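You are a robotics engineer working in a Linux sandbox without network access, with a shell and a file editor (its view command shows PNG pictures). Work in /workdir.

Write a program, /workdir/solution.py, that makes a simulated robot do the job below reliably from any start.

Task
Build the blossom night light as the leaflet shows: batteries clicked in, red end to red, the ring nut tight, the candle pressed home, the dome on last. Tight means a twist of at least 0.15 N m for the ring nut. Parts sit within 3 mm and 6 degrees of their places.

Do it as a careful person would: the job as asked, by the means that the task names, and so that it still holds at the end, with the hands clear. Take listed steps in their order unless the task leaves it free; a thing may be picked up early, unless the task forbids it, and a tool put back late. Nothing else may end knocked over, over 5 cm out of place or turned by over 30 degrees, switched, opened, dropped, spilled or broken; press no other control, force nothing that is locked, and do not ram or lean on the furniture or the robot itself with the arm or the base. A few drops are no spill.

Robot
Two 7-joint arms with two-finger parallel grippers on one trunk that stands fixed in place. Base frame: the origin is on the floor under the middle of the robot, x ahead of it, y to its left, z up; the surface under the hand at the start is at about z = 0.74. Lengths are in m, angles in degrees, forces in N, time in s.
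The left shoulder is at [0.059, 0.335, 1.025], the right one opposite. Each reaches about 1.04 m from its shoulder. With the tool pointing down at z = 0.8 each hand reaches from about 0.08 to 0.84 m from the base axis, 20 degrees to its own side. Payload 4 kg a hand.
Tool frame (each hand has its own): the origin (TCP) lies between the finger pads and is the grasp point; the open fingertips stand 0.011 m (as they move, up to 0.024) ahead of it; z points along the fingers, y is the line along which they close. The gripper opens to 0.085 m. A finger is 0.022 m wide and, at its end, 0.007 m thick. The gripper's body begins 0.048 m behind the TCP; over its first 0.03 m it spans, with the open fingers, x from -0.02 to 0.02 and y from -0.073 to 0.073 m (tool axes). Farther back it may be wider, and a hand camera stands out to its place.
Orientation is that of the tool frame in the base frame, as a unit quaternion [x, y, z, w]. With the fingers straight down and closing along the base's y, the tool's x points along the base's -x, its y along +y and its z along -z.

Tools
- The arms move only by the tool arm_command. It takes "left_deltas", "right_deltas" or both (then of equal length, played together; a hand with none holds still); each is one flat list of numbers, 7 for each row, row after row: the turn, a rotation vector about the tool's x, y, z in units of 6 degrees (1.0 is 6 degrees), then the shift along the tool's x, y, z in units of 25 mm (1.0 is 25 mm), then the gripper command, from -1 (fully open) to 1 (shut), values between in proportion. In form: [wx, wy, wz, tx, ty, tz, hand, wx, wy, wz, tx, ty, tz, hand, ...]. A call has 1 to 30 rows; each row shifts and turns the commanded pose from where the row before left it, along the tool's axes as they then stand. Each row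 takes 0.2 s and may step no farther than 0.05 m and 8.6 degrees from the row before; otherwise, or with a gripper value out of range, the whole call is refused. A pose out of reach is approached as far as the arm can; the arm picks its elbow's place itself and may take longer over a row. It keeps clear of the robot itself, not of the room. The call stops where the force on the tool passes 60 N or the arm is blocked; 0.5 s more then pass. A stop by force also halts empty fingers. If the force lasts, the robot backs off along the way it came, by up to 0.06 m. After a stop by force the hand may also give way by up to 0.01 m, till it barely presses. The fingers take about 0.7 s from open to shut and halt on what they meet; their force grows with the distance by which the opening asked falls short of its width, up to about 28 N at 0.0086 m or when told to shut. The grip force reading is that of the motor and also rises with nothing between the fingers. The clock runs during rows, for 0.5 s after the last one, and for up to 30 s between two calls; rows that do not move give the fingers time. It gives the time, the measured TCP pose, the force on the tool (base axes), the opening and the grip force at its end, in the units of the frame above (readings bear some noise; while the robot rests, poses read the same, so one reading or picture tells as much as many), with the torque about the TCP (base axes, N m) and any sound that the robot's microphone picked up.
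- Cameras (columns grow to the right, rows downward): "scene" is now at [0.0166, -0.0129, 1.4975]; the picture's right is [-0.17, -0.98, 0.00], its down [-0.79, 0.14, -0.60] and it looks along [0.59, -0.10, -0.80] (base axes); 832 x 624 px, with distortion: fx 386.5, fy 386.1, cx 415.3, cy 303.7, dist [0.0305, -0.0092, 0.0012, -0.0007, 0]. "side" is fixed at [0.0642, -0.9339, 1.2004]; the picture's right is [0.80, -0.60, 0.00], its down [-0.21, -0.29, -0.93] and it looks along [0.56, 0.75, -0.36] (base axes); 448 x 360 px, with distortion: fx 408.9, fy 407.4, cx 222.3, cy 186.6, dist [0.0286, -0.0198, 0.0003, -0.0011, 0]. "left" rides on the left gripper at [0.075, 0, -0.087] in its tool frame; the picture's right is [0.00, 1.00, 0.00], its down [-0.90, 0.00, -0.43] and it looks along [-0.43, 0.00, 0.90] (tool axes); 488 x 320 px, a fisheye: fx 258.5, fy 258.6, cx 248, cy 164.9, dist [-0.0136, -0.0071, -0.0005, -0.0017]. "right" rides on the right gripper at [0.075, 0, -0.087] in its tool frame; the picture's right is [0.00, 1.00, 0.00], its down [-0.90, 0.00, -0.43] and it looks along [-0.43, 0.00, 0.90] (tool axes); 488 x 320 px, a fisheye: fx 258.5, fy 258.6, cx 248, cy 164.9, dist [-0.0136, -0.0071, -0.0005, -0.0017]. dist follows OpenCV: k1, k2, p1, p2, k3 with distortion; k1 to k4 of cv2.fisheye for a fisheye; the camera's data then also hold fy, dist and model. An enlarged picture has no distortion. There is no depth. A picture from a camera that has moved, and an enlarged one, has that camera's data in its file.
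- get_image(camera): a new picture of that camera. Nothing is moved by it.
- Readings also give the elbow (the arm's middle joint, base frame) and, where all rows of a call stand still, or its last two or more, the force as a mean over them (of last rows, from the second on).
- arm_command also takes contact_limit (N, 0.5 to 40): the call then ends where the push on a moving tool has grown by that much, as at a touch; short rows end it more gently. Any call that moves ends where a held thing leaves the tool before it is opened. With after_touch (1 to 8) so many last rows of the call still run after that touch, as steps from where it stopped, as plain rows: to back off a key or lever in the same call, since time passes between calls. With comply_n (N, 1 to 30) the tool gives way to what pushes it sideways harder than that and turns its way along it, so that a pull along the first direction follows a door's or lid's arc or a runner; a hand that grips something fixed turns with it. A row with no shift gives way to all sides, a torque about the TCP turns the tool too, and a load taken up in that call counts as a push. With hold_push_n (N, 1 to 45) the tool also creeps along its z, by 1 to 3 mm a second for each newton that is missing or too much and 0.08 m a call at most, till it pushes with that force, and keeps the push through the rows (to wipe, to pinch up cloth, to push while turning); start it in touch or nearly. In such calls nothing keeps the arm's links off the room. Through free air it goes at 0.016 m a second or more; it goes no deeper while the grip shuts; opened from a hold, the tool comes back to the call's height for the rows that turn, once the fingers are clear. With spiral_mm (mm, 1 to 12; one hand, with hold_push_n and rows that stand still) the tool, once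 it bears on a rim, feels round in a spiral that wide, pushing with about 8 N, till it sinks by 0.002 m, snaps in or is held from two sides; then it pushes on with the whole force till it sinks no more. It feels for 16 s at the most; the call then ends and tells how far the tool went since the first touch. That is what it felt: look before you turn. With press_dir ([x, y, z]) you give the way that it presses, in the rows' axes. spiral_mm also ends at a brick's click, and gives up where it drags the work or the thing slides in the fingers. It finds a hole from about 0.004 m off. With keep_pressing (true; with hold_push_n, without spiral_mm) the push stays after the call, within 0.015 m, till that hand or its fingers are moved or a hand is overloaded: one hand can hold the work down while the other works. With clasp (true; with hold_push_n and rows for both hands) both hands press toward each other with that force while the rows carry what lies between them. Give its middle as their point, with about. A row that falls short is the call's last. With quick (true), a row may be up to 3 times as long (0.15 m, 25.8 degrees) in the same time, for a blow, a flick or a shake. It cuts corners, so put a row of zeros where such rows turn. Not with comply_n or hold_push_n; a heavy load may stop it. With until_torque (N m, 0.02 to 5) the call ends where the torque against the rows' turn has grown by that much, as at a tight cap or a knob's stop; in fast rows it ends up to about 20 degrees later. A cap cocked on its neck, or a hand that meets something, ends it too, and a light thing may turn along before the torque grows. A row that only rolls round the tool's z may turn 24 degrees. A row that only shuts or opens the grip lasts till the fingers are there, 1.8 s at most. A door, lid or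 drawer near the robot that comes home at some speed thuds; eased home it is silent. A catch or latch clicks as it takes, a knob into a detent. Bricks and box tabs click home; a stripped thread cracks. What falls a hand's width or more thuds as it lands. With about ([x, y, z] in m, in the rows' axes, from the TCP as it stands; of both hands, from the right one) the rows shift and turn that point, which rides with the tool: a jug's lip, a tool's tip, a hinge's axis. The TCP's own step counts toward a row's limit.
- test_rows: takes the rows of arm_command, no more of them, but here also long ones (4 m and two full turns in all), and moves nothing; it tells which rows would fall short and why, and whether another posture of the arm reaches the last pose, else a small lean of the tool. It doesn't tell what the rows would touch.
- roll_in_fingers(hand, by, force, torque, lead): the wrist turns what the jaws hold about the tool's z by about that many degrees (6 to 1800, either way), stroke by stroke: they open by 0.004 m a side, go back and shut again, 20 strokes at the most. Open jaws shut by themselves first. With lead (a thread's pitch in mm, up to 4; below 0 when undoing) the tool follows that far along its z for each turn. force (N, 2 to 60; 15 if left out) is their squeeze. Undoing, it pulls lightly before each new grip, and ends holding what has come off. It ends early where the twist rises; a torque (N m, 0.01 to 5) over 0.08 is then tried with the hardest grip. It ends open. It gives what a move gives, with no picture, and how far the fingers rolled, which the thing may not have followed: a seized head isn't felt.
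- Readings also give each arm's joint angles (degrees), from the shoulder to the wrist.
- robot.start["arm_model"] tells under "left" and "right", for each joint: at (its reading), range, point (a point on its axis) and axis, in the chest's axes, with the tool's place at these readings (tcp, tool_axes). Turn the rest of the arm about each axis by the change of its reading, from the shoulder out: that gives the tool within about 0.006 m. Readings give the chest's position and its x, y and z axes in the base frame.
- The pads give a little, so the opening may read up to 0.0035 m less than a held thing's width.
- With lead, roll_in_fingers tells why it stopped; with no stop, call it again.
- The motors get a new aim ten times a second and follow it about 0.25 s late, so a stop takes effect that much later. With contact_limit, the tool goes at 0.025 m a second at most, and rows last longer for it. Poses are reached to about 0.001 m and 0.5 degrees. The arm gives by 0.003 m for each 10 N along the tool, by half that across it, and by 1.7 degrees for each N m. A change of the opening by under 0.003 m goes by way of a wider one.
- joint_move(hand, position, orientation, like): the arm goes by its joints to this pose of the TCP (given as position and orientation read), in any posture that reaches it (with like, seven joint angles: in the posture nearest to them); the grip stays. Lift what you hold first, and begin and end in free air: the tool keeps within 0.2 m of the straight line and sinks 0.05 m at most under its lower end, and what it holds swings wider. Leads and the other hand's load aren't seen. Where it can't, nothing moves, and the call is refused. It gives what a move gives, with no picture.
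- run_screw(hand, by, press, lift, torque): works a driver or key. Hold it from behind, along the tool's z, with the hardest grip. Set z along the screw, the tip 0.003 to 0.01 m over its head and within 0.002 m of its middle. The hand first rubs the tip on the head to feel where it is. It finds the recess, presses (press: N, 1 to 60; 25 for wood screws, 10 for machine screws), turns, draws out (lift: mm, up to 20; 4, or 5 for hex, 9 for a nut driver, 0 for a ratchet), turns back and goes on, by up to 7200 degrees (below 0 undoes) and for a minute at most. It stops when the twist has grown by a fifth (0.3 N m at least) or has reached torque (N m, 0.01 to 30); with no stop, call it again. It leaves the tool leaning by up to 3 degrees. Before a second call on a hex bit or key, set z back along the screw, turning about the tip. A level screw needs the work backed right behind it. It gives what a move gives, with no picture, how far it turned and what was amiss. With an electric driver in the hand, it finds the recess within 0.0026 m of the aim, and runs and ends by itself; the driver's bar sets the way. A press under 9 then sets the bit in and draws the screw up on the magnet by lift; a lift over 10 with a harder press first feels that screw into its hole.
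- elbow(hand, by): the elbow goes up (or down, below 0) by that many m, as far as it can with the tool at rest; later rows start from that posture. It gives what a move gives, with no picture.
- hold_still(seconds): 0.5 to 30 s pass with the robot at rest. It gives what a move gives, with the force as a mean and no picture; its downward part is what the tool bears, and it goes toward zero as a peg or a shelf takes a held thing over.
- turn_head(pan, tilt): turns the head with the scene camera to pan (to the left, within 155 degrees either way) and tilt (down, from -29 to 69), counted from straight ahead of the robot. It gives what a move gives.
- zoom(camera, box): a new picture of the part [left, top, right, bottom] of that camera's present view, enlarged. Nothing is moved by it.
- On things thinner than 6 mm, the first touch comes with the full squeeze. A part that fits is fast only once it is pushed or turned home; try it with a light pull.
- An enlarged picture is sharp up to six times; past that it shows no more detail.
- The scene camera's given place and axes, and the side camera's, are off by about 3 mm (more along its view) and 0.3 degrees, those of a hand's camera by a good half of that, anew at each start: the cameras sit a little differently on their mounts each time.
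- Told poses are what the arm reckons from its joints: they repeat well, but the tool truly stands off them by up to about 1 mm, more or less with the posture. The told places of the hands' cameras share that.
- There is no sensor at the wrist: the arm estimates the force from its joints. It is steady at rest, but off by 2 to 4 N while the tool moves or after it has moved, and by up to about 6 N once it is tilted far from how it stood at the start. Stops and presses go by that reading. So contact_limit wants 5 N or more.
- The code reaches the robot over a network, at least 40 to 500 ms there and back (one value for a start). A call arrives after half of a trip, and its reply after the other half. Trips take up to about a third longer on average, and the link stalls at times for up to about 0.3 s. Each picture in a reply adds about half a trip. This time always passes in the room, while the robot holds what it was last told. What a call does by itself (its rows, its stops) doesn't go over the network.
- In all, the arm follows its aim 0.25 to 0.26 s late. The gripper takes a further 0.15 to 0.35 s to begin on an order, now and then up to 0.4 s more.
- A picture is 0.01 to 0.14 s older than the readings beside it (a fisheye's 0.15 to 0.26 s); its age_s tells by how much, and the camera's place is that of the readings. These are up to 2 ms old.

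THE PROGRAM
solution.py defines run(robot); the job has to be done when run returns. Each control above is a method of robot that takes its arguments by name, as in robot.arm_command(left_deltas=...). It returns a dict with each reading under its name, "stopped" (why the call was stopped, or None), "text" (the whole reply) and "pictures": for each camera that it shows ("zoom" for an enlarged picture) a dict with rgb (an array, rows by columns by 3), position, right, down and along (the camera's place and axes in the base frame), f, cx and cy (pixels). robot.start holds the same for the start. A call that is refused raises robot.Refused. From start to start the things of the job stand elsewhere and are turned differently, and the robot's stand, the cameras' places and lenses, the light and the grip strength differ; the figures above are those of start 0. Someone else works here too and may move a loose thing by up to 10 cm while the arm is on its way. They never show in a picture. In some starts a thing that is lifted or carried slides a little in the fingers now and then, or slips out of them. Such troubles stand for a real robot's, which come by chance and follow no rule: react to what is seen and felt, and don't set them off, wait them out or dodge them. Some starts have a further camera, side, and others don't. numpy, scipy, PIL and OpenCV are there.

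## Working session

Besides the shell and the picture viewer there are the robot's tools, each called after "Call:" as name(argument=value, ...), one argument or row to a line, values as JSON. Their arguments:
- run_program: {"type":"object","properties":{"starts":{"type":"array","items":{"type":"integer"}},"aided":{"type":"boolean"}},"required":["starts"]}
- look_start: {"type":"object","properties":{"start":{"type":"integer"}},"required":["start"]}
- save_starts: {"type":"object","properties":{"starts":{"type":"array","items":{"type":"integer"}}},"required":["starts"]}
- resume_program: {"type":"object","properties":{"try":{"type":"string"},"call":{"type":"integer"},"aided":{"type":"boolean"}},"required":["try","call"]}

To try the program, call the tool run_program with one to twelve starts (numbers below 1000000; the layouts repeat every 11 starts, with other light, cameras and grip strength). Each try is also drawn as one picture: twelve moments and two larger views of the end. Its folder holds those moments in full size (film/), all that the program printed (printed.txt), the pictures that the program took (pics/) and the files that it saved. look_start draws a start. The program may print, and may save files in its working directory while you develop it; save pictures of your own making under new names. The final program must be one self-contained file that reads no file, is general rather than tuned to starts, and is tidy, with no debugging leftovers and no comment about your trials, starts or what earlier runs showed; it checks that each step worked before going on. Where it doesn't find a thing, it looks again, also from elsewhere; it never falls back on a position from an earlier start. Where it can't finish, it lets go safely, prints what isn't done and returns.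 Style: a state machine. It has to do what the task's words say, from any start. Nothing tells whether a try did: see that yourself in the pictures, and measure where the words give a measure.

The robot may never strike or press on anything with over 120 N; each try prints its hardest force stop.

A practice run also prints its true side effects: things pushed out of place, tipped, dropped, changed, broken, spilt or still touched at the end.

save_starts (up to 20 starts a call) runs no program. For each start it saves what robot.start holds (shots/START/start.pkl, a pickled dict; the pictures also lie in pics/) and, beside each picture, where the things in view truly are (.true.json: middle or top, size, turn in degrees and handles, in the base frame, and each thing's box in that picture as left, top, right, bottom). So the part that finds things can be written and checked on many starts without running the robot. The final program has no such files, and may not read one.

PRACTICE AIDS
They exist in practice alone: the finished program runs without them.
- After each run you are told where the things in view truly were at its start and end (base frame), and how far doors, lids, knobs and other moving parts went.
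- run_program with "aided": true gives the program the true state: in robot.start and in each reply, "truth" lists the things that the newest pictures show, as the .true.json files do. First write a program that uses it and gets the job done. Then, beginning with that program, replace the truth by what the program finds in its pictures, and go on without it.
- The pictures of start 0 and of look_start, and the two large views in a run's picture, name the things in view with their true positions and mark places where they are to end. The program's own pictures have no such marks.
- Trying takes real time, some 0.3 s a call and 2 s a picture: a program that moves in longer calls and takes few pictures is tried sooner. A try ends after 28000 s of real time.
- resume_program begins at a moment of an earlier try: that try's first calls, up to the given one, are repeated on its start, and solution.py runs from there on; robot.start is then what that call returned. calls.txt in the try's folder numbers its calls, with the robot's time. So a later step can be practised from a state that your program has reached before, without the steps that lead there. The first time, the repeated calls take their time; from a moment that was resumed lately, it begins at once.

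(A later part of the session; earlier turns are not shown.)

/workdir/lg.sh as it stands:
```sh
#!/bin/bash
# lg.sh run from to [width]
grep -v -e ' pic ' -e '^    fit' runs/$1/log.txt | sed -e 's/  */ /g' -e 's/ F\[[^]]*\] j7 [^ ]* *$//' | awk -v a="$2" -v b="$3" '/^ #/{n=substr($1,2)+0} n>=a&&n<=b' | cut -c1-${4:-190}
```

Call:
run_program(
  starts=[33,34,35,36,37,38,39,40,41,42,43],
  aided=true,
)

```text
start 33: the program ran to its end; ended at 546 s after 350 calls; force stops 0; side effects: none; picture: runs/021_start33/film.png
truly, at the start (base frame, m): lamp base middle [0.643, -0.197, 0.772], turned -91.0 degrees; deck middle [0.467, -0.4, 0.751], turned 83.0 degrees; leaf pick middle [0.363, 0.161, 0.762], turned -103.0 degrees; blossom pick middle [0.628, 0.257, 0.766], turned 108.0 degrees; leaf pick middle [0.776, 0.053, 0.762], turned -121.0 degrees; blossom pick middle [0.717, 0.017, 0.751], turned -122.0 degrees; leaf pick middle [0.466, -0.228, 0.762], turned 78.0 degrees; blossom pick middle [0.476, -0.149, 0.766], turned -148.0 degrees; leaf pick middle [0.664, 0.086, 0.77], turned -91.0 degrees; blossom pick middle [0.48, 0.257, 0.766], turned 114.0 degrees; dome middle [0.655, -0.491, 0.817], turned -95.0 degrees; battery middle [0.45, -0.065, 0.747], turned -19.0 degrees; battery middle [0.388, 0.077, 0.747], turned -126.0 degrees; ring nut middle [0.729, 0.112, 0.745], turned 120.0 degrees; electric candle middle [0.517, 0.121, 0.791], turned 89.0 degrees; cell rest middle [0.516, 0.031, 0.75], turned -91.0 degrees
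truly, at the end (base frame, m): lamp base middle [0.644, -0.195, 0.772], turned -106.0 degrees; deck middle [0.644, -0.196, 0.781], turned -105.0 degrees; leaf pick middle [0.363, 0.161, 0.762], turned -103.0 degrees; blossom pick middle [0.628, 0.257, 0.766], turned 108.0 degrees; leaf pick middle [0.776, 0.053, 0.762], turned -121.0 degrees; blossom pick middle [0.717, 0.017, 0.751], turned -122.0 degrees; leaf pick middle [0.466, -0.228, 0.762], turned 78.0 degrees; blossom pick middle [0.476, -0.149, 0.766], turned -148.0 degrees; leaf pick middle [0.664, 0.086, 0.77], turned -91.0 degrees; blossom pick middle [0.48, 0.257, 0.766], turned 114.0 degrees; dome middle [0.645, -0.196, 0.847], turned -99.0 degrees; battery middle [0.654, -0.161, 0.761], turned 74.0 degrees; battery middle [0.634, -0.23, 0.761], turned -106.0 degrees; ring nut middle [0.644, -0.195, 0.797], turned 2.0 degrees; electric candle middle [0.643, -0.193, 0.836], turned 97.0 degrees; teal t-shirt middle [0.693, -0.72, 0.772], its own corners (two of the hem, then the upper outer ends) [[0.614, -0.725, 0.741], [0.686, -0.716, 0.741], [0.743, -0.819, 0.741], [0.639, -0.644, 0.741]], the middle of its top edge [0.777, -0.743, 0.745], 20% lying open
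While setting the deck on the base: the deck left the fingers
While setting the ring nut on the post: the nut left the fingers
While pressing the candle home: the candle left the fingers
While setting the dome on: the dome left the fingers
While setting the dome on: the dome does not go down
While setting the dome on: the dome does not go down
The night light is built.
robot time 546 calls 350 pics 154

start 34: the program ran to its end; ended at 1289 s after 796 calls; force stops 0; side effects: none; picture: runs/021_start34/film.png
truly, at the start (base frame, m): lamp base middle [0.582, -0.044, 0.772], turned -88.0 degrees; deck middle [0.47, -0.293, 0.751], turned 163.0 degrees; leaf pick middle [0.773, 0.285, 0.762], turned 170.0 degrees; blossom pick middle [0.616, 0.1, 0.774], turned 43.0 degrees; leaf pick middle [0.719, 0.045, 0.762], turned -7.0 degrees; blossom pick middle [0.438, 0.367, 0.766], turned 118.0 degrees; leaf pick middle [0.723, -0.133, 0.762], turned 28.0 degrees; blossom pick middle [0.827, 0.226, 0.766], turned 166.0 degrees; leaf pick middle [0.684, 0.227, 0.77], turned -90.0 degrees; blossom pick middle [0.627, 0.4, 0.766], turned 102.0 degrees; dome middle [0.694, -0.363, 0.817], turned -84.0 degrees; battery middle [0.406, 0.07, 0.747], turned -144.0 degrees; battery middle [0.379, 0.283, 0.747], turned -5.0 degrees; ring nut middle [0.515, 0.173, 0.751], turned -29.0 degrees; electric candle middle [0.515, 0.285, 0.791], turned 90.0 degrees; cell rest middle [0.515, 0.195, 0.75], turned -90.0 degrees
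truly, at the end (base frame, m): lamp base middle [0.588, -0.043, 0.772], turned -99.0 degrees; deck middle [0.588, -0.044, 0.781], turned -100.0 degrees; leaf pick middle [0.535, -0.034, 0.792], turned 123.0 degrees; blossom pick middle [0.571, 0.101, 0.751], turned -151.0 degrees; leaf pick middle [0.597, 0.01, 0.792], turned -14.0 degrees; blossom pick middle [0.319, -0.119, 0.766], turned 91.0 degrees; leaf pick middle [0.642, -0.052, 0.792], turned 97.0 degrees; blossom pick middle [0.559, -0.002, 0.796], turned 93.0 degrees; leaf pick middle [0.579, -0.096, 0.792], turned 30.0 degrees; blossom pick middle [0.547, -0.072, 0.796], turned 67.0 degrees; dome middle [0.694, -0.363, 0.817], turned -84.0 degrees; battery middle [0.406, 0.069, 0.747], turned -144.0 degrees; battery middle [0.379, 0.283, 0.747], turned -5.0 degrees; ring nut middle [0.588, -0.043, 0.797], turned 78.0 degrees; electric candle middle [0.588, -0.042, 0.835], turned 75.0 degrees; teal t-shirt middle [0.693, -0.57, 0.772], its own corners (two of the hem, then the upper outer ends) [[0.614, -0.575, 0.741], [0.686, -0.566, 0.741], [0.743, -0.669, 0.741], [0.638, -0.494, 0.741]], the middle of its top edge [0.777, -0.593, 0.745], 20% lying open
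While setting the deck on the base: the hand met something on its way down to the deck
While planting the leaves: the leaf left the fingers
While planting the leaves: the leaf left the fingers
While planting the leaves: the leaf pick does not find its hole
While planting the leaves: the leaf left the fingers
While planting the leaves: something is in the way on the table
While planting the leaves: the leaf left the fingers
While planting the leaves: something is in the way on the table
While planting the leaves: the leaf left the fingers
While planting the blossoms: the pink left the fingers
While planting the blossoms: the yellow left the fingers
While planting the blossoms: the yellow left the fingers
While planting the blossoms: the left arm did not get where it was sent (out of reach)
While planting the blossoms: the left arm did not get where it was sent (out of reach)
While planting the blossoms: the left arm did not get where it was sent (out of reach)
While planting the blossoms: the left arm did not get where it was sent (out of reach)
While planting the blossoms: the left arm did not get where it was sent (out of reach)
While planting the blossoms: the left arm did not get where it was sent (out of reach)
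While planting the blossoms: the left arm did not get where it was sent (out of reach)
Not done: planting the blossoms, checking the picks, setting the dome on.
robot time 1289 calls 796 pics 321

start 35: the program ran to its end; ended at 1852 s after 1223 calls; force stops 0; side effects: none; picture: runs/021_start35/film.png
truly, at the start (base frame, m): lamp base middle [0.575, -0.2, 0.772], turned -90.0 degrees; deck middle [0.54, -0.413, 0.751], turned -85.0 degrees; leaf pick middle [0.814, 0.155, 0.762], turned 165.0 degrees; blossom pick middle [0.597, 0.236, 0.766], turned -19.0 degrees; leaf pick middle [0.718, -0.047, 0.762], turned -176.0 degrees; blossom pick middle [0.473, 0.249, 0.766], turned -138.0 degrees; leaf pick middle [0.421, -0.1, 0.762], turned 155.0 degrees; blossom pick middle [0.326, -0.117, 0.766], turned 74.0 degrees; leaf pick middle [0.736, 0.24, 0.762], turned -8.0 degrees; blossom pick middle [0.564, 0.039, 0.753], turned -167.0 degrees; dome middle [0.719, -0.509, 0.817], turned -80.0 degrees; battery middle [0.42, 0.111, 0.747], turned -24.0 degrees; battery middle [0.425, -0.213, 0.747], turned 38.0 degrees; ring nut middle [0.406, 0.065, 0.745], turned -174.0 degrees; electric candle middle [0.515, 0.135, 0.791], turned 90.0 degrees; cell rest middle [0.515, 0.045, 0.75], turned -90.0 degrees
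truly, at the end (base frame, m): lamp base middle [0.579, -0.199, 0.772], turned -104.0 degrees; deck middle [0.58, -0.199, 0.781], turned -104.0 degrees; leaf pick middle [0.528, -0.187, 0.792], turned 129.0 degrees; blossom pick middle [0.554, -0.155, 0.796], turned 174.0 degrees; leaf pick middle [0.568, -0.251, 0.792], turned 18.0 degrees; blossom pick middle [0.515, -0.117, 0.751], turned -121.0 degrees; leaf pick middle [0.592, -0.147, 0.792], turned 132.0 degrees; blossom pick middle [0.373, -0.023, 0.751], turned 139.0 degrees; leaf pick middle [0.633, -0.211, 0.792], turned 25.0 degrees; blossom pick middle [0.565, 0.042, 0.753], turned -161.0 degrees; dome middle [0.719, -0.509, 0.817], turned -80.0 degrees; battery middle [0.42, 0.111, 0.747], turned -24.0 degrees; battery middle [0.425, -0.213, 0.747], turned 38.0 degrees; ring nut middle [0.579, -0.199, 0.797], turned 133.0 degrees; electric candle middle [0.58, -0.199, 0.836], turned 60.0 degrees; teal t-shirt middle [0.693, -0.721, 0.772], its own corners (two of the hem, then the upper outer ends) [[0.614, -0.725, 0.741], [0.686, -0.717, 0.741], [0.742, -0.819, 0.741], [0.638, -0.644, 0.741]], the middle of its top edge [0.777, -0.743, 0.745], 20% lying open
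While planting the leaves: the leaf left the fingers
While planting the leaves: the leaf left the fingers
While planting the leaves: the leaf pick does not find its hole
While planting the leaves: the leaf pick does not find its hole
While planting the leaves: the leaf pick does not find its hole
While planting the leaves: the leaf pick does not find its hole
While planting the leaves: the leaf pick does not find its hole
While planting the leaves: the leaf pick does not find its hole
While planting the blossoms: the pink left the fingers
While planting the blossoms: the yellow left the fingers
While planting the blossoms: the pink left the fingers
While planting the blossoms: the right arm did not get where it was sent (out of reach)
While planting the blossoms: the right arm did not get where it was sent (out of reach)
While planting the blossoms: the right arm did not get where it was sent (out of reach)
While planting the blossoms: the right arm did not get where it was sent (out of reach)
While planting the blossoms: the right arm did not get where it was sent (out of reach)
While planting the blossoms: the right arm did not get where it was sent (out of reach)
While planting the blossoms: the right arm did not get where it was sent (out of reach)
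Not done: planting the blossoms, checking the picks, setting the dome on.
robot time 1852 calls 1223 pics 345

start 36: the program ran to its end; ended at 636 s after 355 calls; force stops 0; side effects: none; picture: runs/021_start36/film.png
truly, at the start (base frame, m): lamp base middle [0.644, -0.201, 0.772], turned -86.0 degrees; deck middle [0.524, -0.431, 0.751], turned 63.0 degrees; leaf pick middle [0.748, 0.24, 0.762], turned 59.0 degrees; blossom pick middle [0.677, 0.215, 0.766], turned 166.0 degrees; leaf pick middle [0.83, 0.06, 0.762], turned -18.0 degrees; blossom pick middle [0.403, 0.129, 0.766], turned -173.0 degrees; leaf pick middle [0.496, -0.142, 0.762], turned -4.0 degrees; blossom pick middle [0.717, -0.344, 0.766], turned -33.0 degrees; leaf pick middle [0.424, -0.1, 0.762], turned 97.0 degrees; blossom pick middle [0.437, -0.215, 0.766], turned -79.0 degrees; dome middle [0.745, -0.475, 0.817], turned -90.0 degrees; battery middle [0.783, -0.005, 0.747], turned -163.0 degrees; battery middle [0.625, 0.243, 0.747], turned 3.0 degrees; ring nut middle [0.559, 0.207, 0.745], turned -130.0 degrees; electric candle middle [0.565, 0.135, 0.791], turned 90.0 degrees; cell rest middle [0.565, 0.045, 0.75], turned -90.0 degrees
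truly, at the end (base frame, m): lamp base middle [0.65, -0.196, 0.772], turned -110.0 degrees; deck middle [0.651, -0.196, 0.781], turned -111.0 degrees; leaf pick middle [0.631, -0.246, 0.792], turned 37.0 degrees; blossom pick middle [0.677, 0.215, 0.766], turned 166.0 degrees; leaf pick middle [0.601, -0.178, 0.792], turned -44.0 degrees; blossom pick middle [0.403, 0.129, 0.766], turned -173.0 degrees; leaf pick middle [0.67, -0.146, 0.792], turned -17.0 degrees; blossom pick middle [0.717, -0.344, 0.766], turned -33.0 degrees; leaf pick middle [0.618, 0.018, 0.749], turned 7.0 degrees; blossom pick middle [0.437, -0.215, 0.766], turned -79.0 degrees; dome middle [0.745, -0.475, 0.817], turned -90.0 degrees; battery middle [0.783, -0.005, 0.747], turned -163.0 degrees; battery middle [0.625, 0.243, 0.747], turned 3.0 degrees; ring nut middle [0.65, -0.196, 0.797], turned 153.0 degrees; electric candle middle [0.651, -0.195, 0.835], turned 60.0 degrees; teal t-shirt middle [0.743, -0.72, 0.772], its own corners (two of the hem, then the upper outer ends) [[0.664, -0.725, 0.741], [0.736, -0.716, 0.741], [0.793, -0.819, 0.741], [0.689, -0.644, 0.741]], the middle of its top edge [0.827, -0.743, 0.745], 20% lying open
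While planting the leaves: the leaf left the fingers
While planting the leaves: no hand can get at the part
While planting the leaves: no hand can get at the part
While planting the leaves: no hand can get at the part
While planting the leaves: no hand can get at the part
While planting the leaves: no hand can get at the part
While planting the leaves: no hand can get at the part
While planting the leaves: no hand can get at the part
Not done: planting the leaves, planting the blossoms, checking the picks, setting the dome on.
robot time 636 calls 355 pics 159

start 37: the program ran to its end; ended at 281 s after 132 calls; force stops 0; side effects: none; picture: runs/021_start37/film.png
truly, at the start (base frame, m): lamp base middle [0.575, -0.2, 0.772], turned -90.0 degrees; deck middle [0.449, -0.403, 0.751], turned -171.0 degrees; leaf pick middle [0.779, 0.203, 0.762], turned 18.0 degrees; blossom pick middle [0.755, 0.121, 0.766], turned 43.0 degrees; leaf pick middle [0.616, 0.013, 0.77], turned -90.0 degrees; blossom pick middle [0.595, 0.229, 0.766], turned -61.0 degrees; leaf pick middle [0.437, -0.126, 0.762], turned 162.0 degrees; blossom pick middle [0.719, -0.157, 0.766], turned -148.0 degrees; leaf pick middle [0.702, -0.258, 0.762], turned 81.0 degrees; blossom pick middle [0.416, 0.169, 0.766], turned 49.0 degrees; dome middle [0.682, -0.453, 0.817], turned -98.0 degrees; battery middle [0.409, 0.026, 0.747], turned 15.0 degrees; battery middle [0.847, 0.043, 0.747], turned 108.0 degrees; ring nut middle [0.375, -0.183, 0.745], turned 156.0 degrees; electric candle middle [0.536, 0.141, 0.791], turned 88.0 degrees; cell rest middle [0.533, 0.051, 0.75], turned -92.0 degrees
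truly, at the end (base frame, m): lamp base middle [0.575, -0.2, 0.772], turned -90.0 degrees; deck middle [0.449, -0.403, 0.751], turned -171.0 degrees; leaf pick middle [0.779, 0.203, 0.762], turned 18.0 degrees; blossom pick middle [0.755, 0.121, 0.766], turned 43.0 degrees; leaf pick middle [0.616, 0.013, 0.77], turned -90.0 degrees; blossom pick middle [0.595, 0.229, 0.766], turned -61.0 degrees; leaf pick middle [0.437, -0.126, 0.762], turned 162.0 degrees; blossom pick middle [0.719, -0.157, 0.766], turned -148.0 degrees; leaf pick middle [0.702, -0.258, 0.762], turned 81.0 degrees; blossom pick middle [0.416, 0.169, 0.766], turned 49.0 degrees; dome middle [0.682, -0.453, 0.817], turned -98.0 degrees; battery middle [0.575, -0.236, 0.762], turned -90.0 degrees; battery middle [0.907, 0.021, 0.747], turned -80.0 degrees; ring nut middle [0.375, -0.183, 0.745], turned 156.0 degrees; electric candle middle [0.536, 0.141, 0.791], turned 88.0 degrees; teal t-shirt middle [0.693, -0.72, 0.772], its own corners (two of the hem, then the upper outer ends) [[0.614, -0.725, 0.741], [0.686, -0.716, 0.741], [0.743, -0.819, 0.741], [0.639, -0.644, 0.741]], the middle of its top edge [0.777, -0.743, 0.745], 20% lying open
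While clicking in the batteries: no hand can get at the part
While clicking in the batteries: no hand can get at the part
While clicking in the batteries: no hand can get at the part
While clicking in the batteries: no hand can get at the part
While clicking in the batteries: no hand can get at the part
While clicking in the batteries: no hand can get at the part
While clicking in the batteries: no hand can get at the part
Not done: clicking in the batteries, setting the deck on the base, setting the ring nut on the post, tightening the ring nut, pressing the candle home, planting the leaves, planting the blossoms, checking the picks, setting the dome on.
robot time 281 calls 132 pics 75

start 38: the program ran to its end; ended at 319 s after 170 calls; force stops 0; side effects: none; picture: runs/021_start38/film.png
truly, at the start (base frame, m): lamp base middle [0.581, -0.102, 0.772], turned -90.0 degrees; deck middle [0.472, -0.342, 0.751], turned 54.0 degrees; leaf pick middle [0.734, 0.158, 0.762], turned 48.0 degrees; blossom pick middle [0.554, 0.334, 0.766], turned 5.0 degrees; leaf pick middle [0.416, 0.073, 0.762], turned 28.0 degrees; blossom pick middle [0.783, 0.219, 0.766], turned 90.0 degrees; leaf pick middle [0.737, 0.008, 0.762], turned 94.0 degrees; blossom pick middle [0.727, -0.119, 0.766], turned -126.0 degrees; leaf pick middle [0.366, 0.337, 0.762], turned -16.0 degrees; blossom pick middle [0.639, 0.268, 0.751], turned 79.0 degrees; dome middle [0.692, -0.41, 0.817], turned -97.0 degrees; battery middle [0.842, 0.296, 0.747], turned -56.0 degrees; battery middle [0.414, 0.262, 0.747], turned -40.0 degrees; ring nut middle [0.423, 0.185, 0.745], turned -161.0 degrees; electric candle middle [0.515, 0.235, 0.791], turned 90.0 degrees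; cell rest middle [0.515, 0.145, 0.75], turned -90.0 degrees
truly, at the end (base frame, m): lamp base middle [0.515, -0.061, 0.772], turned -109.0 degrees; deck middle [0.515, -0.062, 0.781], turned -111.0 degrees; leaf pick middle [0.734, 0.158, 0.762], turned 48.0 degrees; blossom pick middle [0.554, 0.334, 0.766], turned 5.0 degrees; leaf pick middle [0.416, 0.073, 0.762], turned 28.0 degrees; blossom pick middle [0.783, 0.219, 0.766], turned 90.0 degrees; leaf pick middle [0.737, 0.008, 0.762], turned 94.0 degrees; blossom pick middle [0.727, -0.119, 0.766], turned -126.0 degrees; leaf pick middle [0.366, 0.337, 0.762], turned -16.0 degrees; blossom pick middle [0.639, 0.268, 0.751], turned 79.0 degrees; dome middle [0.692, -0.41, 0.817], turned -97.0 degrees; battery middle [0.842, 0.296, 0.747], turned -56.0 degrees; battery middle [0.414, 0.262, 0.747], turned -40.0 degrees; ring nut middle [0.515, -0.061, 0.801], turned -91.0 degrees; electric candle middle [0.465, -0.2, 0.751], turned 115.0 degrees; teal t-shirt middle [0.693, -0.621, 0.772], its own corners (two of the hem, then the upper outer ends) [[0.614, -0.625, 0.741], [0.686, -0.617, 0.741], [0.742, -0.719, 0.741], [0.638, -0.544, 0.741]], the middle of its top edge [0.777, -0.643, 0.745], 20% lying open
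While pressing the candle home: the candle does not snap home
While pressing the candle home: the candle met something on its way down
While pressing the candle home: the candle met something on its way down
While pressing the candle home: the left arm did not get where it was sent (out of reach)
While pressing the candle home: the left arm did not get where it was sent (out of reach)
While pressing the candle home: the left arm did not get where it was sent (out of reach)
While pressing the candle home: the left arm did not get where it was sent (out of reach)
While clearing the left hand: the left arm did not get where it was sent (out of reach)
Not done: pressing the candle home, planting the leaves, planting the blossoms, checking the picks, setting the dome on.
robot time 319 calls 170 pics 79

start 39: the program ran to its end; ended at 607 s after 336 calls; force stops 0; side effects: none; picture: runs/021_start39/film.png
truly, at the start (base frame, m): lamp base middle [0.617, -0.096, 0.772], turned -91.0 degrees; deck middle [0.537, -0.389, 0.751], turned -72.0 degrees; leaf pick middle [0.638, 0.211, 0.762], turned -135.0 degrees; blossom pick middle [0.767, 0.294, 0.766], turned 146.0 degrees; leaf pick middle [0.481, -0.057, 0.762], turned 13.0 degrees; blossom pick middle [0.751, -0.018, 0.766], turned -31.0 degrees; leaf pick middle [0.777, 0.162, 0.762], turned -85.0 degrees; blossom pick middle [0.843, 0.17, 0.766], turned 39.0 degrees; leaf pick middle [0.695, -0.231, 0.762], turned -49.0 degrees; blossom pick middle [0.423, 0.117, 0.766], turned 147.0 degrees; dome middle [0.737, -0.364, 0.817], turned -87.0 degrees; battery middle [0.54, 0.036, 0.753], turned 64.0 degrees; battery middle [0.584, 0.327, 0.747], turned 105.0 degrees; ring nut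 middle [0.475, 0.297, 0.745], turned 153.0 degrees; electric candle middle [0.559, 0.225, 0.791], turned 90.0 degrees; cell rest middle [0.559, 0.135, 0.75], turned -90.0 degrees
truly, at the end (base frame, m): lamp base middle [0.612, -0.09, 0.772], turned -109.0 degrees; deck middle [0.611, -0.089, 0.781], turned -109.0 degrees; leaf pick middle [0.638, 0.211, 0.762], turned -135.0 degrees; blossom pick middle [0.767, 0.294, 0.766], turned 146.0 degrees; leaf pick middle [0.481, -0.057, 0.762], turned 13.0 degrees; blossom pick middle [0.751, -0.018, 0.766], turned -31.0 degrees; leaf pick middle [0.777, 0.162, 0.762], turned -85.0 degrees; blossom pick middle [0.843, 0.17, 0.766], turned 39.0 degrees; leaf pick middle [0.695, -0.231, 0.762], turned -49.0 degrees; blossom pick middle [0.423, 0.117, 0.766], turned 147.0 degrees; dome middle [0.737, -0.364, 0.817], turned -87.0 degrees; battery middle [0.6, -0.124, 0.761], turned -109.0 degrees; battery middle [0.623, -0.055, 0.761], turned -109.0 degrees; ring nut middle [0.612, -0.09, 0.797], turned 140.0 degrees; electric candle middle [0.6, 0.01, 0.75], turned 101.0 degrees; teal t-shirt middle [0.743, -0.621, 0.772], its own corners (two of the hem, then the upper outer ends) [[0.664, -0.625, 0.741], [0.736, -0.617, 0.741], [0.792, -0.719, 0.741], [0.688, -0.544, 0.741]], the middle of its top edge [0.827, -0.643, 0.745], 20% lying open
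While clicking in the batteries: the battery left the fingers
While setting the deck on the base: the deck left the fingers
While setting the ring nut on the post: the nut left the fingers
While pressing the candle home: the candle left the fingers
While pressing the candle home: the hand met something on its way down to the candle
While pressing the candle home: no hand can get at the part
While pressing the candle home: no hand can get at the part
While pressing the candle home: no hand can get at the part
While pressing the candle home: no hand can get at the part
While pressing the candle home: no hand can get at the part
Not done: pressing the candle home, planting the leaves, planting the blossoms, checking the picks, setting the dome on.
robot time 607 calls 336 pics 152

start 40: the program ran to its end; ended at 337 s after 165 calls; force stops 0; side effects: none; picture: runs/021_start40/film.png
truly, at the start (base frame, m): lamp base middle [0.576, -0.187, 0.772], turned -93.0 degrees; deck middle [0.487, -0.429, 0.751], turned 4.0 degrees; leaf pick middle [0.502, 0.204, 0.762], turned 139.0 degrees; blossom pick middle [0.716, -0.055, 0.766], turned -57.0 degrees; leaf pick middle [0.596, 0.261, 0.762], turned 29.0 degrees; blossom pick middle [0.727, -0.212, 0.766], turned -127.0 degrees; leaf pick middle [0.732, -0.346, 0.762], turned 82.0 degrees; blossom pick middle [0.421, 0.017, 0.766], turned -142.0 degrees; leaf pick middle [0.337, 0.148, 0.762], turned -162.0 degrees; blossom pick middle [0.678, 0.194, 0.766], turned 118.0 degrees; dome middle [0.693, -0.513, 0.817], turned -89.0 degrees; battery middle [0.852, 0.066, 0.747], turned -22.0 degrees; battery middle [0.794, 0.085, 0.747], turned -153.0 degrees; ring nut middle [0.403,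 -0.293, 0.745], turned -176.0 degrees; electric candle middle [0.515, 0.135, 0.791], turned 90.0 degrees; cell rest middle [0.515, 0.045, 0.75], turned -90.0 degrees
truly, at the end (base frame, m): lamp base middle [0.577, -0.187, 0.772], turned -93.0 degrees; deck middle [0.487, -0.429, 0.751], turned 4.0 degrees; leaf pick middle [0.502, 0.204, 0.762], turned 139.0 degrees; blossom pick middle [0.716, -0.055, 0.766], turned -57.0 degrees; leaf pick middle [0.596, 0.261, 0.762], turned 29.0 degrees; blossom pick middle [0.727, -0.212, 0.766], turned -127.0 degrees; leaf pick middle [0.732, -0.346, 0.762], turned 82.0 degrees; blossom pick middle [0.421, 0.017, 0.766], turned -142.0 degrees; leaf pick middle [0.337, 0.148, 0.762], turned -162.0 degrees; blossom pick middle [0.678, 0.194, 0.766], turned 118.0 degrees; dome middle [0.693, -0.513, 0.817], turned -89.0 degrees; battery middle [0.583, -0.235, 0.766], turned -58.0 degrees; battery middle [0.579, -0.151, 0.761], turned -93.0 degrees; ring nut middle [0.403, -0.293, 0.745], turned -176.0 degrees; electric candle middle [0.515, 0.135, 0.791], turned 90.0 degrees; teal t-shirt middle [0.693, -0.72, 0.772], its own corners (two of the hem, then the upper outer ends) [[0.614, -0.725, 0.741], [0.686, -0.716, 0.741], [0.743, -0.819, 0.741], [0.639, -0.644, 0.741]], the middle of its top edge [0.777, -0.743, 0.745], 20% lying open
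While clicking in the batteries: the fingers did not close on the battery
While clicking in the batteries: the battery left the fingers
While clicking in the batteries: the hand met something on its way down to the battery
While clicking in the batteries: the hand met something on its way down to the battery
While clicking in the batteries: no hand can get at the battery on the lamp
While clicking in the batteries: the hand met something on its way down to the battery
While clicking in the batteries: the hand met something on its way down to the battery
Not done: clicking in the batteries, setting the deck on the base, setting the ring nut on the post, tightening the ring nut, pressing the candle home, planting the leaves, planting the blossoms, checking the picks, setting the dome on.
robot time 337 calls 165 pics 80

start 41: the program ran to its end; ended at 582 s after 369 calls; force stops 0; side effects: none; picture: runs/021_start41/film.png
truly, at the start (base frame, m): lamp base middle [0.625, -0.1, 0.772], turned -90.0 degrees; deck middle [0.507, -0.337, 0.751], turned -159.0 degrees; leaf pick middle [0.665, 0.359, 0.762], turned 38.0 degrees; blossom pick middle [0.753, 0.243, 0.766], turned -20.0 degrees; leaf pick middle [0.451, -0.093, 0.762], turned 19.0 degrees; blossom pick middle [0.761, -0.038, 0.766], turned 28.0 degrees; leaf pick middle [0.716, -0.23, 0.762], turned -89.0 degrees; blossom pick middle [0.665, 0.051, 0.774], turned -87.0 degrees; leaf pick middle [0.559, 0.322, 0.762], turned -58.0 degrees; blossom pick middle [0.424, 0.191, 0.766], turned -105.0 degrees; dome middle [0.736, -0.376, 0.817], turned -90.0 degrees; battery middle [0.476, 0.299, 0.747], turned 130.0 degrees; battery middle [0.489, 0.086, 0.747], turned -50.0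 degrees; ring nut middle [0.816, 0.171, 0.745], turned 171.0 degrees; electric candle middle [0.567, 0.221, 0.791], turned 89.0 degrees; cell rest middle [0.566, 0.131, 0.75], turned -91.0 degrees
truly, at the end (base frame, m): lamp base middle [0.625, -0.09, 0.772], turned -99.0 degrees; deck middle [0.625, -0.09, 0.781], turned -99.0 degrees; leaf pick middle [0.665, 0.359, 0.762], turned 38.0 degrees; blossom pick middle [0.753, 0.243, 0.766], turned -20.0 degrees; leaf pick middle [0.451, -0.093, 0.762], turned 19.0 degrees; blossom pick middle [0.761, -0.038, 0.766], turned 28.0 degrees; leaf pick middle [0.716, -0.23, 0.762], turned -89.0 degrees; blossom pick middle [0.665, 0.051, 0.774], turned -87.0 degrees; leaf pick middle [0.559, 0.322, 0.762], turned -58.0 degrees; blossom pick middle [0.424, 0.191, 0.766], turned -105.0 degrees; dome middle [0.736, -0.376, 0.817], turned -90.0 degrees; battery middle [0.63, -0.055, 0.762], turned -99.0 degrees; battery middle [0.619, -0.126, 0.761], turned -99.0 degrees; ring nut middle [0.625, -0.09, 0.797], turned 22.0 degrees; electric candle middle [0.633, -0.095, 0.844], turned 77.0 degrees; teal t-shirt middle [0.743, -0.621, 0.772], its own corners (two of the hem, then the upper outer ends) [[0.664, -0.625, 0.741], [0.736, -0.617, 0.741], [0.792, -0.719, 0.741], [0.688, -0.544, 0.741]], the middle of its top edge [0.827, -0.643, 0.745], 20% lying open
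While clicking in the batteries: the battery left the fingers
While setting the deck on the base: the deck left the fingers
While setting the deck on the base: the lamp is not where it was
While setting the deck on the base: the deck left the fingers
While setting the ring nut on the post: the nut left the fingers
While pressing the candle home: the candle left the fingers
While pressing the candle home: the candle is not where it was
While pressing the candle home: the candle is not where it was
While pressing the candle home: the candle is not where it was
While pressing the candle home: the candle is not where it was
While pressing the candle home: the candle is not where it was
While pressing the candle home: the candle is not where it was
Not done: pressing the candle home, planting the leaves, planting the blossoms, checking the picks, setting the dome on.
robot time 582 calls 369 pics 167

start 42: the program ran to its end; ended at 780 s after 445 calls; force stops 0; side effects: none; picture: runs/021_start42/film.png
truly, at the start (base frame, m): lamp base middle [0.695, -0.136, 0.772], turned -3.0 degrees; deck middle [0.451, -0.207, 0.751], turned 81.0 degrees; leaf pick middle [0.828, 0.128, 0.762], turned -76.0 degrees; blossom pick middle [0.923, 0.204, 0.766], turned 140.0 degrees; leaf pick middle [0.693, 0.29, 0.762], turned -115.0 degrees; blossom pick middle [0.594, 0.331, 0.766], turned 103.0 degrees; leaf pick middle [0.433, 0.192, 0.762], turned 150.0 degrees; blossom pick middle [0.44, 0.087, 0.766], turned 96.0 degrees; leaf pick middle [0.785, 0.193, 0.762], turned 116.0 degrees; blossom pick middle [0.461, -0.061, 0.766], turned -83.0 degrees; dome middle [0.65, -0.461, 0.817], turned 0.0 degrees; battery middle [0.578, 0.09, 0.753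], turned -163.0 degrees; battery middle [0.607, 0.252, 0.747], turned -116.0 degrees; ring nut middle [0.556, -0.078, 0.745], turned -162.0 degrees; electric candle middle [0.584, 0.184, 0.791], turned 84.0 degrees; cell rest middle [0.575, 0.095, 0.75], turned -96.0 degrees
truly, at the end (base frame, m): lamp base middle [0.625, -0.19, 0.772], turned -13.0 degrees; deck middle [0.625, -0.19, 0.781], turned -11.0 degrees; leaf pick middle [0.828, 0.128, 0.762], turned -76.0 degrees; blossom pick middle [0.923, 0.204, 0.766], turned 140.0 degrees; leaf pick middle [0.693, 0.29, 0.762], turned -115.0 degrees; blossom pick middle [0.594, 0.331, 0.766], turned 103.0 degrees; leaf pick middle [0.433, 0.192, 0.762], turned 150.0 degrees; blossom pick middle [0.44, 0.087, 0.766], turned 96.0 degrees; leaf pick middle [0.785, 0.193, 0.762], turned 116.0 degrees; blossom pick middle [0.461, -0.061, 0.766], turned -83.0 degrees; dome middle [0.625, -0.19, 0.847], turned 32.0 degrees; battery middle [0.59, -0.181, 0.761], turned 167.0 degrees; battery middle [0.66, -0.198, 0.761], turned -13.0 degrees; ring nut middle [0.625, -0.19, 0.797], turned 140.0 degrees; electric candle middle [0.625, -0.19, 0.835], turned 118.0 degrees; teal t-shirt middle [0.743, -0.67, 0.772], its own corners (two of the hem, then the upper outer ends) [[0.664, -0.675, 0.741], [0.736, -0.666, 0.741], [0.793, -0.769, 0.741], [0.689, -0.594, 0.741]], the middle of its top edge [0.827, -0.693, 0.745], 20% lying open
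While clicking in the batteries: the battery left the fingers
While clicking in the batteries: the hand met something on its way down to the battery
While setting the deck on the base: the deck left the fingers
While setting the ring nut on the post: the nut left the fingers
While pressing the candle home: the candle left the fingers
While pressing the candle home: the candle is not where it was
While setting the dome on: the dome left the fingers
The night light is built.
robot time 780 calls 445 pics 176

start 43: the program ran to its end; ended at 1265 s after 705 calls; force stops 0; side effects: none; picture: runs/021_start43/film.png
truly, at the start (base frame, m): lamp base middle [0.593, -0.13, 0.772], turned -88.0 degrees; deck middle [0.451, -0.379, 0.751], turned 154.0 degrees; leaf pick middle [0.668, 0.331, 0.762], turned -4.0 degrees; blossom pick middle [0.522, 0.298, 0.766], turned 83.0 degrees; leaf pick middle [0.713, 0.262, 0.749], turned 118.0 degrees; blossom pick middle [0.731, -0.07, 0.766], turned 11.0 degrees; leaf pick middle [0.668, -0.288, 0.762], turned 67.0 degrees; blossom pick middle [0.603, -0.266, 0.766], turned 86.0 degrees; leaf pick middle [0.426, 0.225, 0.762], turned -155.0 degrees; blossom pick middle [0.607, 0.154, 0.774], turned -91.0 degrees; dome middle [0.766, -0.413, 0.817], turned -93.0 degrees; battery middle [0.763, 0.331, 0.747], turned 136.0 degrees; battery middle [0.883, 0.237, 0.747], turned 35.0 degrees; ring nut middle [0.395, 0.087, 0.745], turned -66.0 degrees; electric candle middle [0.515, 0.235, 0.791], turned 90.0 degrees; cell rest middle [0.515, 0.145, 0.75], turned -90.0 degrees
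truly, at the end (base frame, m): lamp base middle [0.597, -0.134, 0.772], turned -104.0 degrees; deck middle [0.597, -0.134, 0.781], turned -104.0 degrees; leaf pick middle [0.609, -0.082, 0.792], turned -45.0 degrees; blossom pick middle [0.624, -0.178, 0.796], turned 65.0 degrees; leaf pick middle [0.649, -0.146, 0.792], turned -53.0 degrees; blossom pick middle [0.554, -0.161, 0.796], turned -115.0 degrees; leaf pick middle [0.584, -0.187, 0.792], turned -174.0 degrees; blossom pick middle [0.571, -0.091, 0.796], turned 99.0 degrees; leaf pick middle [0.545, -0.122, 0.792], turned -154.0 degrees; blossom pick middle [0.64, -0.108, 0.796], turned -160.0 degrees; dome middle [0.596, -0.134, 0.847], turned -63.0 degrees; battery middle [0.763, 0.331, 0.747], turned 136.0 degrees; battery middle [0.883, 0.237, 0.747], turned 35.0 degrees; ring nut middle [0.597, -0.134, 0.797], turned -125.0 degrees; electric candle middle [0.597, -0.133, 0.835], turned 98.0 degrees; teal t-shirt middle [0.693, -0.62, 0.772], its own corners (two of the hem, then the upper outer ends) [[0.614, -0.625, 0.741], [0.686, -0.616, 0.741], [0.743, -0.719, 0.741], [0.638, -0.544, 0.741]], the middle of its top edge [0.777, -0.643, 0.745], 20% lying open
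While setting the deck on the base: the deck left the fingers
While planting the leaves: the leaf left the fingers
While planting the leaves: the leaf left the fingers
While planting the leaves: no hand can get at the leaf on the lamp
While planting the blossoms: the yellow left the fingers
While planting the blossoms: the yellow left the fingers
While planting the blossoms: the pink left the fingers
While setting the dome on: the fingers did not close on the dome
The night light is built.
robot time 1264 calls 705 pics 271
```

```bash
cd /workdir; grep -n 'scenario\|INJECT\|===\|!!!' runs/021_start38/log.txt | head -12; ./lg.sh 021_start38 58 100 215
```

```text
1:scenario late
2:=== prepare at 0s call 0
82:=== fit_deck at 52s call 32
121:=== fit_nut at 86s call 50
152:=== tighten at 133s call 68
172:=== fit_candle at 150s call 77
205:!!! Hitch('the candle does not snap home')
206:=== recover at 187s call 97
229:=== fit_candle at 194s call 105
252:!!! Hitch('the candle met something on its way down')
253:=== recover at 220s call 118
276:=== fit_candle at 229s call 127
 #58 102s l2 [421.3 185.1 766.6] f-120 l0 op45.1 F[-2 -1 0] j7 3,41,64/60 cont8 
 #59 104s l1 [421.3 185.2 766.8] f-120 l0 op31.3
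load True nut [420.4 186.4 745.5] y0.3 t0.3 h-122 ERR [-1.6 0.4 -0.5] true y-162 t0 in [-0.5 1.4 21.3] [0.0 -0.0] TRUEin [-0.9 -0.2 20.8]
 #61 106s l5 [421.8 185.2 811.9] f-120 l0 op31.3
 #62 109s l14 [579.0 -105.0 863.8] f-105 l0 op31.3
lamp 0s base [581.1 -102.1 772.0] y-89.3 t0.0 h0 ERR [0.1 -0.1 0.0] true y-90 t0 | deck [581.1 -102.1 781.0] y-89.3 t0.0 h0 ERR [0.1 -0.1 0.0] true y-89 t0
load True nut [578.0 -103.6 842.7] y14.8 t0.5 h-122 ERR [-1.0 0.4 -0.3] true y-147 t1 in [-1.1 1.4 21.0] [0.5 -0.0] TRUEin [-1.0 0.3 20.8]
 #65 112s l2 [582.3 -102.8 836.3] f-105 l1 op31.3 F[-2 -1 -0] j7 31,64,55/57 cont10 
 #66 113s l4 [582.7 -103.2 831.8] f-105 l1 op31.3 F[-2 0 1] j7 31,65,56/58 cont6 stopped in row 4 (left hand): the force on the tool changed by as much as was asked; the commanded pose now lies on the row's line, as
 #67 131s l2 [581.5 -97.9 821.0] f-106 l1 op30.8 F[-6 -5 10] j7 31,65,57/59 hold10 spir3 
 #68 133s l1 [581.4 -98.0 821.0] f-106 l1 op45.1
=== tighten at 133s call 68
lamp 1s base [579.8 -98.2 772.0] y-96.3 t0.0 h0 ERR [-1.2 -0.2 0.0] true y-97 t0 | deck [579.8 -98.2 781.0] y-96.3 t0.0 h0 ERR [-1.2 0.8 0.0] true y-96 t0
 #70 134s l1 [583.3 -91.8 815.3] f-105 l1 op45.1
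 #71 138s l10 [582.6 -91.9 814.9] f105 l1 op45.1
 #72 140s l1 [581.3 -92.8 815.8] f105 l1 op30.8
 #73 141s l1 [581.3 -92.8 815.8] f105 l1 op30.8
 #74 146s l14 [584.4 -89.8 815.1] f165 l1 op30.8
lamp 0s base [589.3 -89.6 772.0] y-110.2 t0.0 h0 ERR [0.3 1.4 0.0] true y-109 t0 | deck [589.3 -89.6 781.0] y-110.2 t0.0 h0 ERR [-0.7 1.4 0.0] true y-110 t0
 #76 149s l1 [584.5 -89.7 815.1] f165 l1 op44.8
 #77 150s l5 [582.0 -92.1 872.4] f165 l1 op44.8
=== fit_candle at 150s call 77
plan candle [516 237 748] t0 left c0.1 w21 take f-150 l0 -> lamp f-165 l0 0s
 #78 154s l12 [518.3 236.2 874.2] f-80 l0 op84.8
 #80 156s l4 [516.5 237.5 873.9] f-150 l0 op84.8
measure 1s candle [513.5 235.5 790.5] y0.0 t0.0 h0 ERR [-1.5 0.5 -0.5] true y90 t0
plan candle [513 236 748] t0 left c0.1 w21 take f-135 l0 -> lamp f-150 l0 0s
 #82 160s l4 [512.7 235.8 849.2] f-135 l0 op35.6
 #83 162s l2 [513.2 235.9 814.8] f-135 l0 op35.1 F[-2 -1 0] j7 -18,48,86/99 cont8 
 #84 163s l1 [513.3 235.8 814.8] f-135 l0 op20.8
load True candle [513.3 235.8 790.5] y-0.2 t0.1 h-158 ERR [-0.7 -0.2 -0.5] true y90 t1 in [0.0 0.0 24.3] [0.0 0.0] TRUEin [-0.6 -0.3 23.8]
 #86 165s l5 [513.9 235.9 859.8] f-135 l0 op20.8
 #87 168s l13 [590.1 -89.9 898.7] f-150 l0 op20.8
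lamp 0s base [591.2 -90.8 772.0] y-109.5 t0.0 h0 ERR [2.2 0.2 0.0] true y-109 t0 | deck [591.2 -90.8 781.0] y-109.5 t0.0 h0 ERR [1.2 0.2 0.0] true y-110 t0
load True candle [590.3 -89.8 874.4] y-14.8 t0.5 h-165 ERR [-0.7 0.2 -1.6] true y75 t1 in [0.0 0.0 24.3] [0.0 0.0] TRUEin [-0.6 -0.5 22.7]
 #90 170s l2 [590.7 -90.4 876.1] f-149 l0 op20.8 F[-3 0 0] j7 27,66,97/104 cont10 
 #91 172s l5 [591.2 -90.4 870.4] f-149 l0 op20.8 F[-1 0 0] j7 27,67,96/104 cont6 stopped in row 4 (left hand): the force on the tool changed by as much as was asked; the commanded pose now lies on the row's line, as
 #92 176s l2 [588.7 -90.5 860.8] f-149 l0 op20.8 F[-1 -0 0] j7 26,67,95/103 hold15 spir3 stopped in row 2 (left hand): it sank and bears again, or is held from two sides; the commanded pose is now the measured one
 #93 179s l8 [588.9 -90.9 860.5] f-149 l0 op20.8 F[-5 5 20] j7 26,67,95/103 hold20 
 #94 181s l8 [589.0 -91.0 860.5] f-149 l0 op20.8 F[-7 6 26] j7 26,67,95/103 hold26 
 #95 183s l8 [589.1 -91.0 860.3] f-149 l1 op20.8 F[-10 7 34] j7 26,67,95/103 hold35 
 #96 185s l1 [589.1 -90.9 860.3] f-149 l0 op27.5
 #97 187s l6 [588.9 -90.8 903.2] f-149 l0 op27.5
!!! Hitch('the candle does not snap home')
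=== recover at 187s call 97
 #98 189s l6 [589.3 -91.7 963.4] f-149 l0 op27.5
 #99 194s l22 [429.8 670.4 951.7] f40 l0 op27.5
survey 5s boards {'rack': ('[634.8 135.3 740.0]', 92.8), 'rest': ('[514.8 146.3 740.0]', 90.0), 'leaflet': ('[772.2 -97.2 740.0]', -0.4)} 
 dome [691.4 -409.0 817.5] y0.0 t0.0 h0 ERR [-0.6 1.0 0.5] true y-97 t0 s1.00 
 pink [552.9 335.3 765.5] y0.0 t0.0 h0 ERR [-1.1 1.3 -0.5] true y5 t0 s0.92 
 leaf [415.0 74.4 762.0] y27.3 t0.0 h0 ERR [-1.0 1.4 0.0] true y28 t0 s0.91 
 leaf [364.7 337.7 762.0] y105.4 t0.0 h0 ERR [-1.3 0.7 0.0] true y-16 t0 s0.91 
 pink [725.4 -117.7 765.5] y0.0 t0.0 h0 ERR [-1.6 1.3 -0.5] true y-126 t0 s0.90 
 battery [412.5 263.3 747.2] y49.3 t90.0 h49 ERR [-1.5 1.3 0.2] true y-40 t0 s0.88 
 battery [841.1 296.8 747.2] y32.0 t90.0 h32 ERR [-0.9 0.8 0.2] true y-56 t0 s0.86 
 yellow [638.7 268.5 751.4] y154.4 t70.0 h154 ERR [-0.3 0.5 0.4] true y79 t70 s0.84 
 yellow [781.3 219.7 765.5] y0.0 t0.0 h0 ERR [-1.7 0.7 -0.5] true y90 t0 s0.84 
 leaf [733.7 159.4 762.0] y45.2 t0.0 h0 ERR [-0.3 1.4 0.0] true y48 t0 s0.83 
 leaf [736.4 9.1 762.0] y94.6 t0.0 h0 ERR [-0.6 1.1 0.0] true y94 t0 s0.82 
 candle [632.5 -97.2 790.5] y0.0 t0.0 h0 ERR [42.5 -6.2 -46.5] true y76 t0 s0.73 
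 base [589.6 -90.1 772.0] y-109.9 t0.0 h0 ERR [0.6 0.9 0.0] true y-109 t0 s1.00
=== fit_candle at 194s call 105
plan candle [632 -97 748] t0 right c0.3 w21 take f15 l0 -> lamp f15 l0 0s
```

```bash
cd /workdir && grep -n '^ *6[6-9]\|^ *7[0-2]' runs/021_start38/calls.txt | cut -c1-700; ls runs/021_start38; grep -h -A3 'spir' runs/019*/log.txt runs/021*/log.txt | grep 'spir' | grep -v 'sank' | cut -c1-250
```

```text
66:66 113.3 s arm_command
67:67 131.0 s arm_command
68:68 132.6 s arm_command
69:69 132.7 s zoom
70:70 134.2 s arm_command
71:71 138.2 s arm_command
72:72 140.1 s arm_command
calls.txt
cases.pkl
film
film.png
log.txt
pics
printed.txt
solution.py
  #231 331s r2 [646.9 -199.5 859.3] f0 l1 op20.7 F[1 -2 -0] j7 34,54,10/-28 hold15 spir3 heard: snap
  #100 163s r2 [572.3 -41.9 821.1] f149 l0 op32.0 F[-1 -7 6] j7 5,63,87/104 hold10 spir3 
  #199 276s l2 [577.4 -37.1 859.3] f-90 l1 op20.8 F[1 -1 0] j7 28,54,47/44 hold15 spir3 heard: snap
  #201 275s r2 [573.9 -204.0 858.3] f-30 l1 op20.8 F[1 -0 -0] j7 39,45,-18/-63 hold15 spir3 heard: snap
  #213 301s r2 [576.9 -201.6 858.5] f-0 l2 op20.9 F[-2 -0 -0] j7 36,46,9/-32 hold15 spir3 heard: snap
  #222 348s l2 [584.0 -103.6 858.3] f-105 l1 op20.8 F[1 1 -2] j7 33,62,58/58 hold15 spir3 heard: snap
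  #201 301s l2 [620.5 -94.5 857.6] f-164 l10 op20.8 F[2 -0 0] j7 26,70,102/113 hold15 spir3 heard: snap
  #167 303s r2 [575.0 -180.2 819.4] f58 l0 op30.7 F[-1 -6 4] j7 1,48,23/22 hold10 spir3 
  #265 429s r2 [578.8 -175.4 859.5] f-15 l0 op20.9 F[-0 -1 -2] j7 38,46,-8/-49 hold15 spir3 heard: snap
  #218 390s l2 [622.7 -89.1 859.9] f-61 l8 op20.7 F[1 -2 -1] j7 22,65,10/18 hold15 spir3 heard: snap
  #243 352s r2 [708.9 -127.5 858.3] f-0 l9 op20.9 F[1 -2 -4] j7 35,58,1/-32 hold15 spir3 heard: snap
  #232 377s l2 [593.7 -123.5 859.4] f-90 l8 op20.8 F[0 -1 -2] j7 29,63,44/46 hold15 spir3 heard: snap
  #253 379s r2 [644.3 -193.4 859.5] f60 l0 op20.9 F[1 -2 0] j7 10,49,44/33 hold15 spir3 heard: snap
  #265 329s l2 [589.4 -41.4 859.1] f-90 l1 op20.7 F[0 -1 3] j7 15,68,31/46 hold15 spir3 heard: snap
  #163 207s r2 [581.3 -197.7 859.1] f-15 l1 op20.9 F[1 0 -0] j7 39,47,-4/-48 hold15 spir3 heard: snap
  #181 283s r2 [652.5 -195.8 858.8] f-45 l2 op20.8 F[-0 0 -1] j7 32,57,-35/-70 hold15 spir3 heard: snap
  #67 131s l2 [581.5 -97.9 821.0] f-106 l1 op30.8 F[-6 -5 10] j7 31,65,57/59 hold10 spir3 
  #125 234s r2 [610.1 -87.6 803.7] f31 l0 op31.8 F[-3 -8 11] j7 27,53,11/-8 hold10 spir4 
  #377 627s l2 [629.5 -169.4 867.2] f90 l43 op20.9 F[0 2 6] j7 14,63,-107/-101 hold15 spir3 
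  #388 664s l2 [627.6 -166.7 862.8] f90 l47 op20.9 F[-1 0 8] j7 23,59,-82/-92 hold15 spir3 
  #395 689s l2 [629.4 -169.9 859.0] f88 l47 op20.9 F[1 -0 7] j7 23,60,-81/-91 hold15 spir3 
  #180 268s l2 [597.8 -129.5 858.1] f-90 l9 op20.9 F[1 1 2] j7 33,64,49/47 hold15 spir3 heard: snap
```

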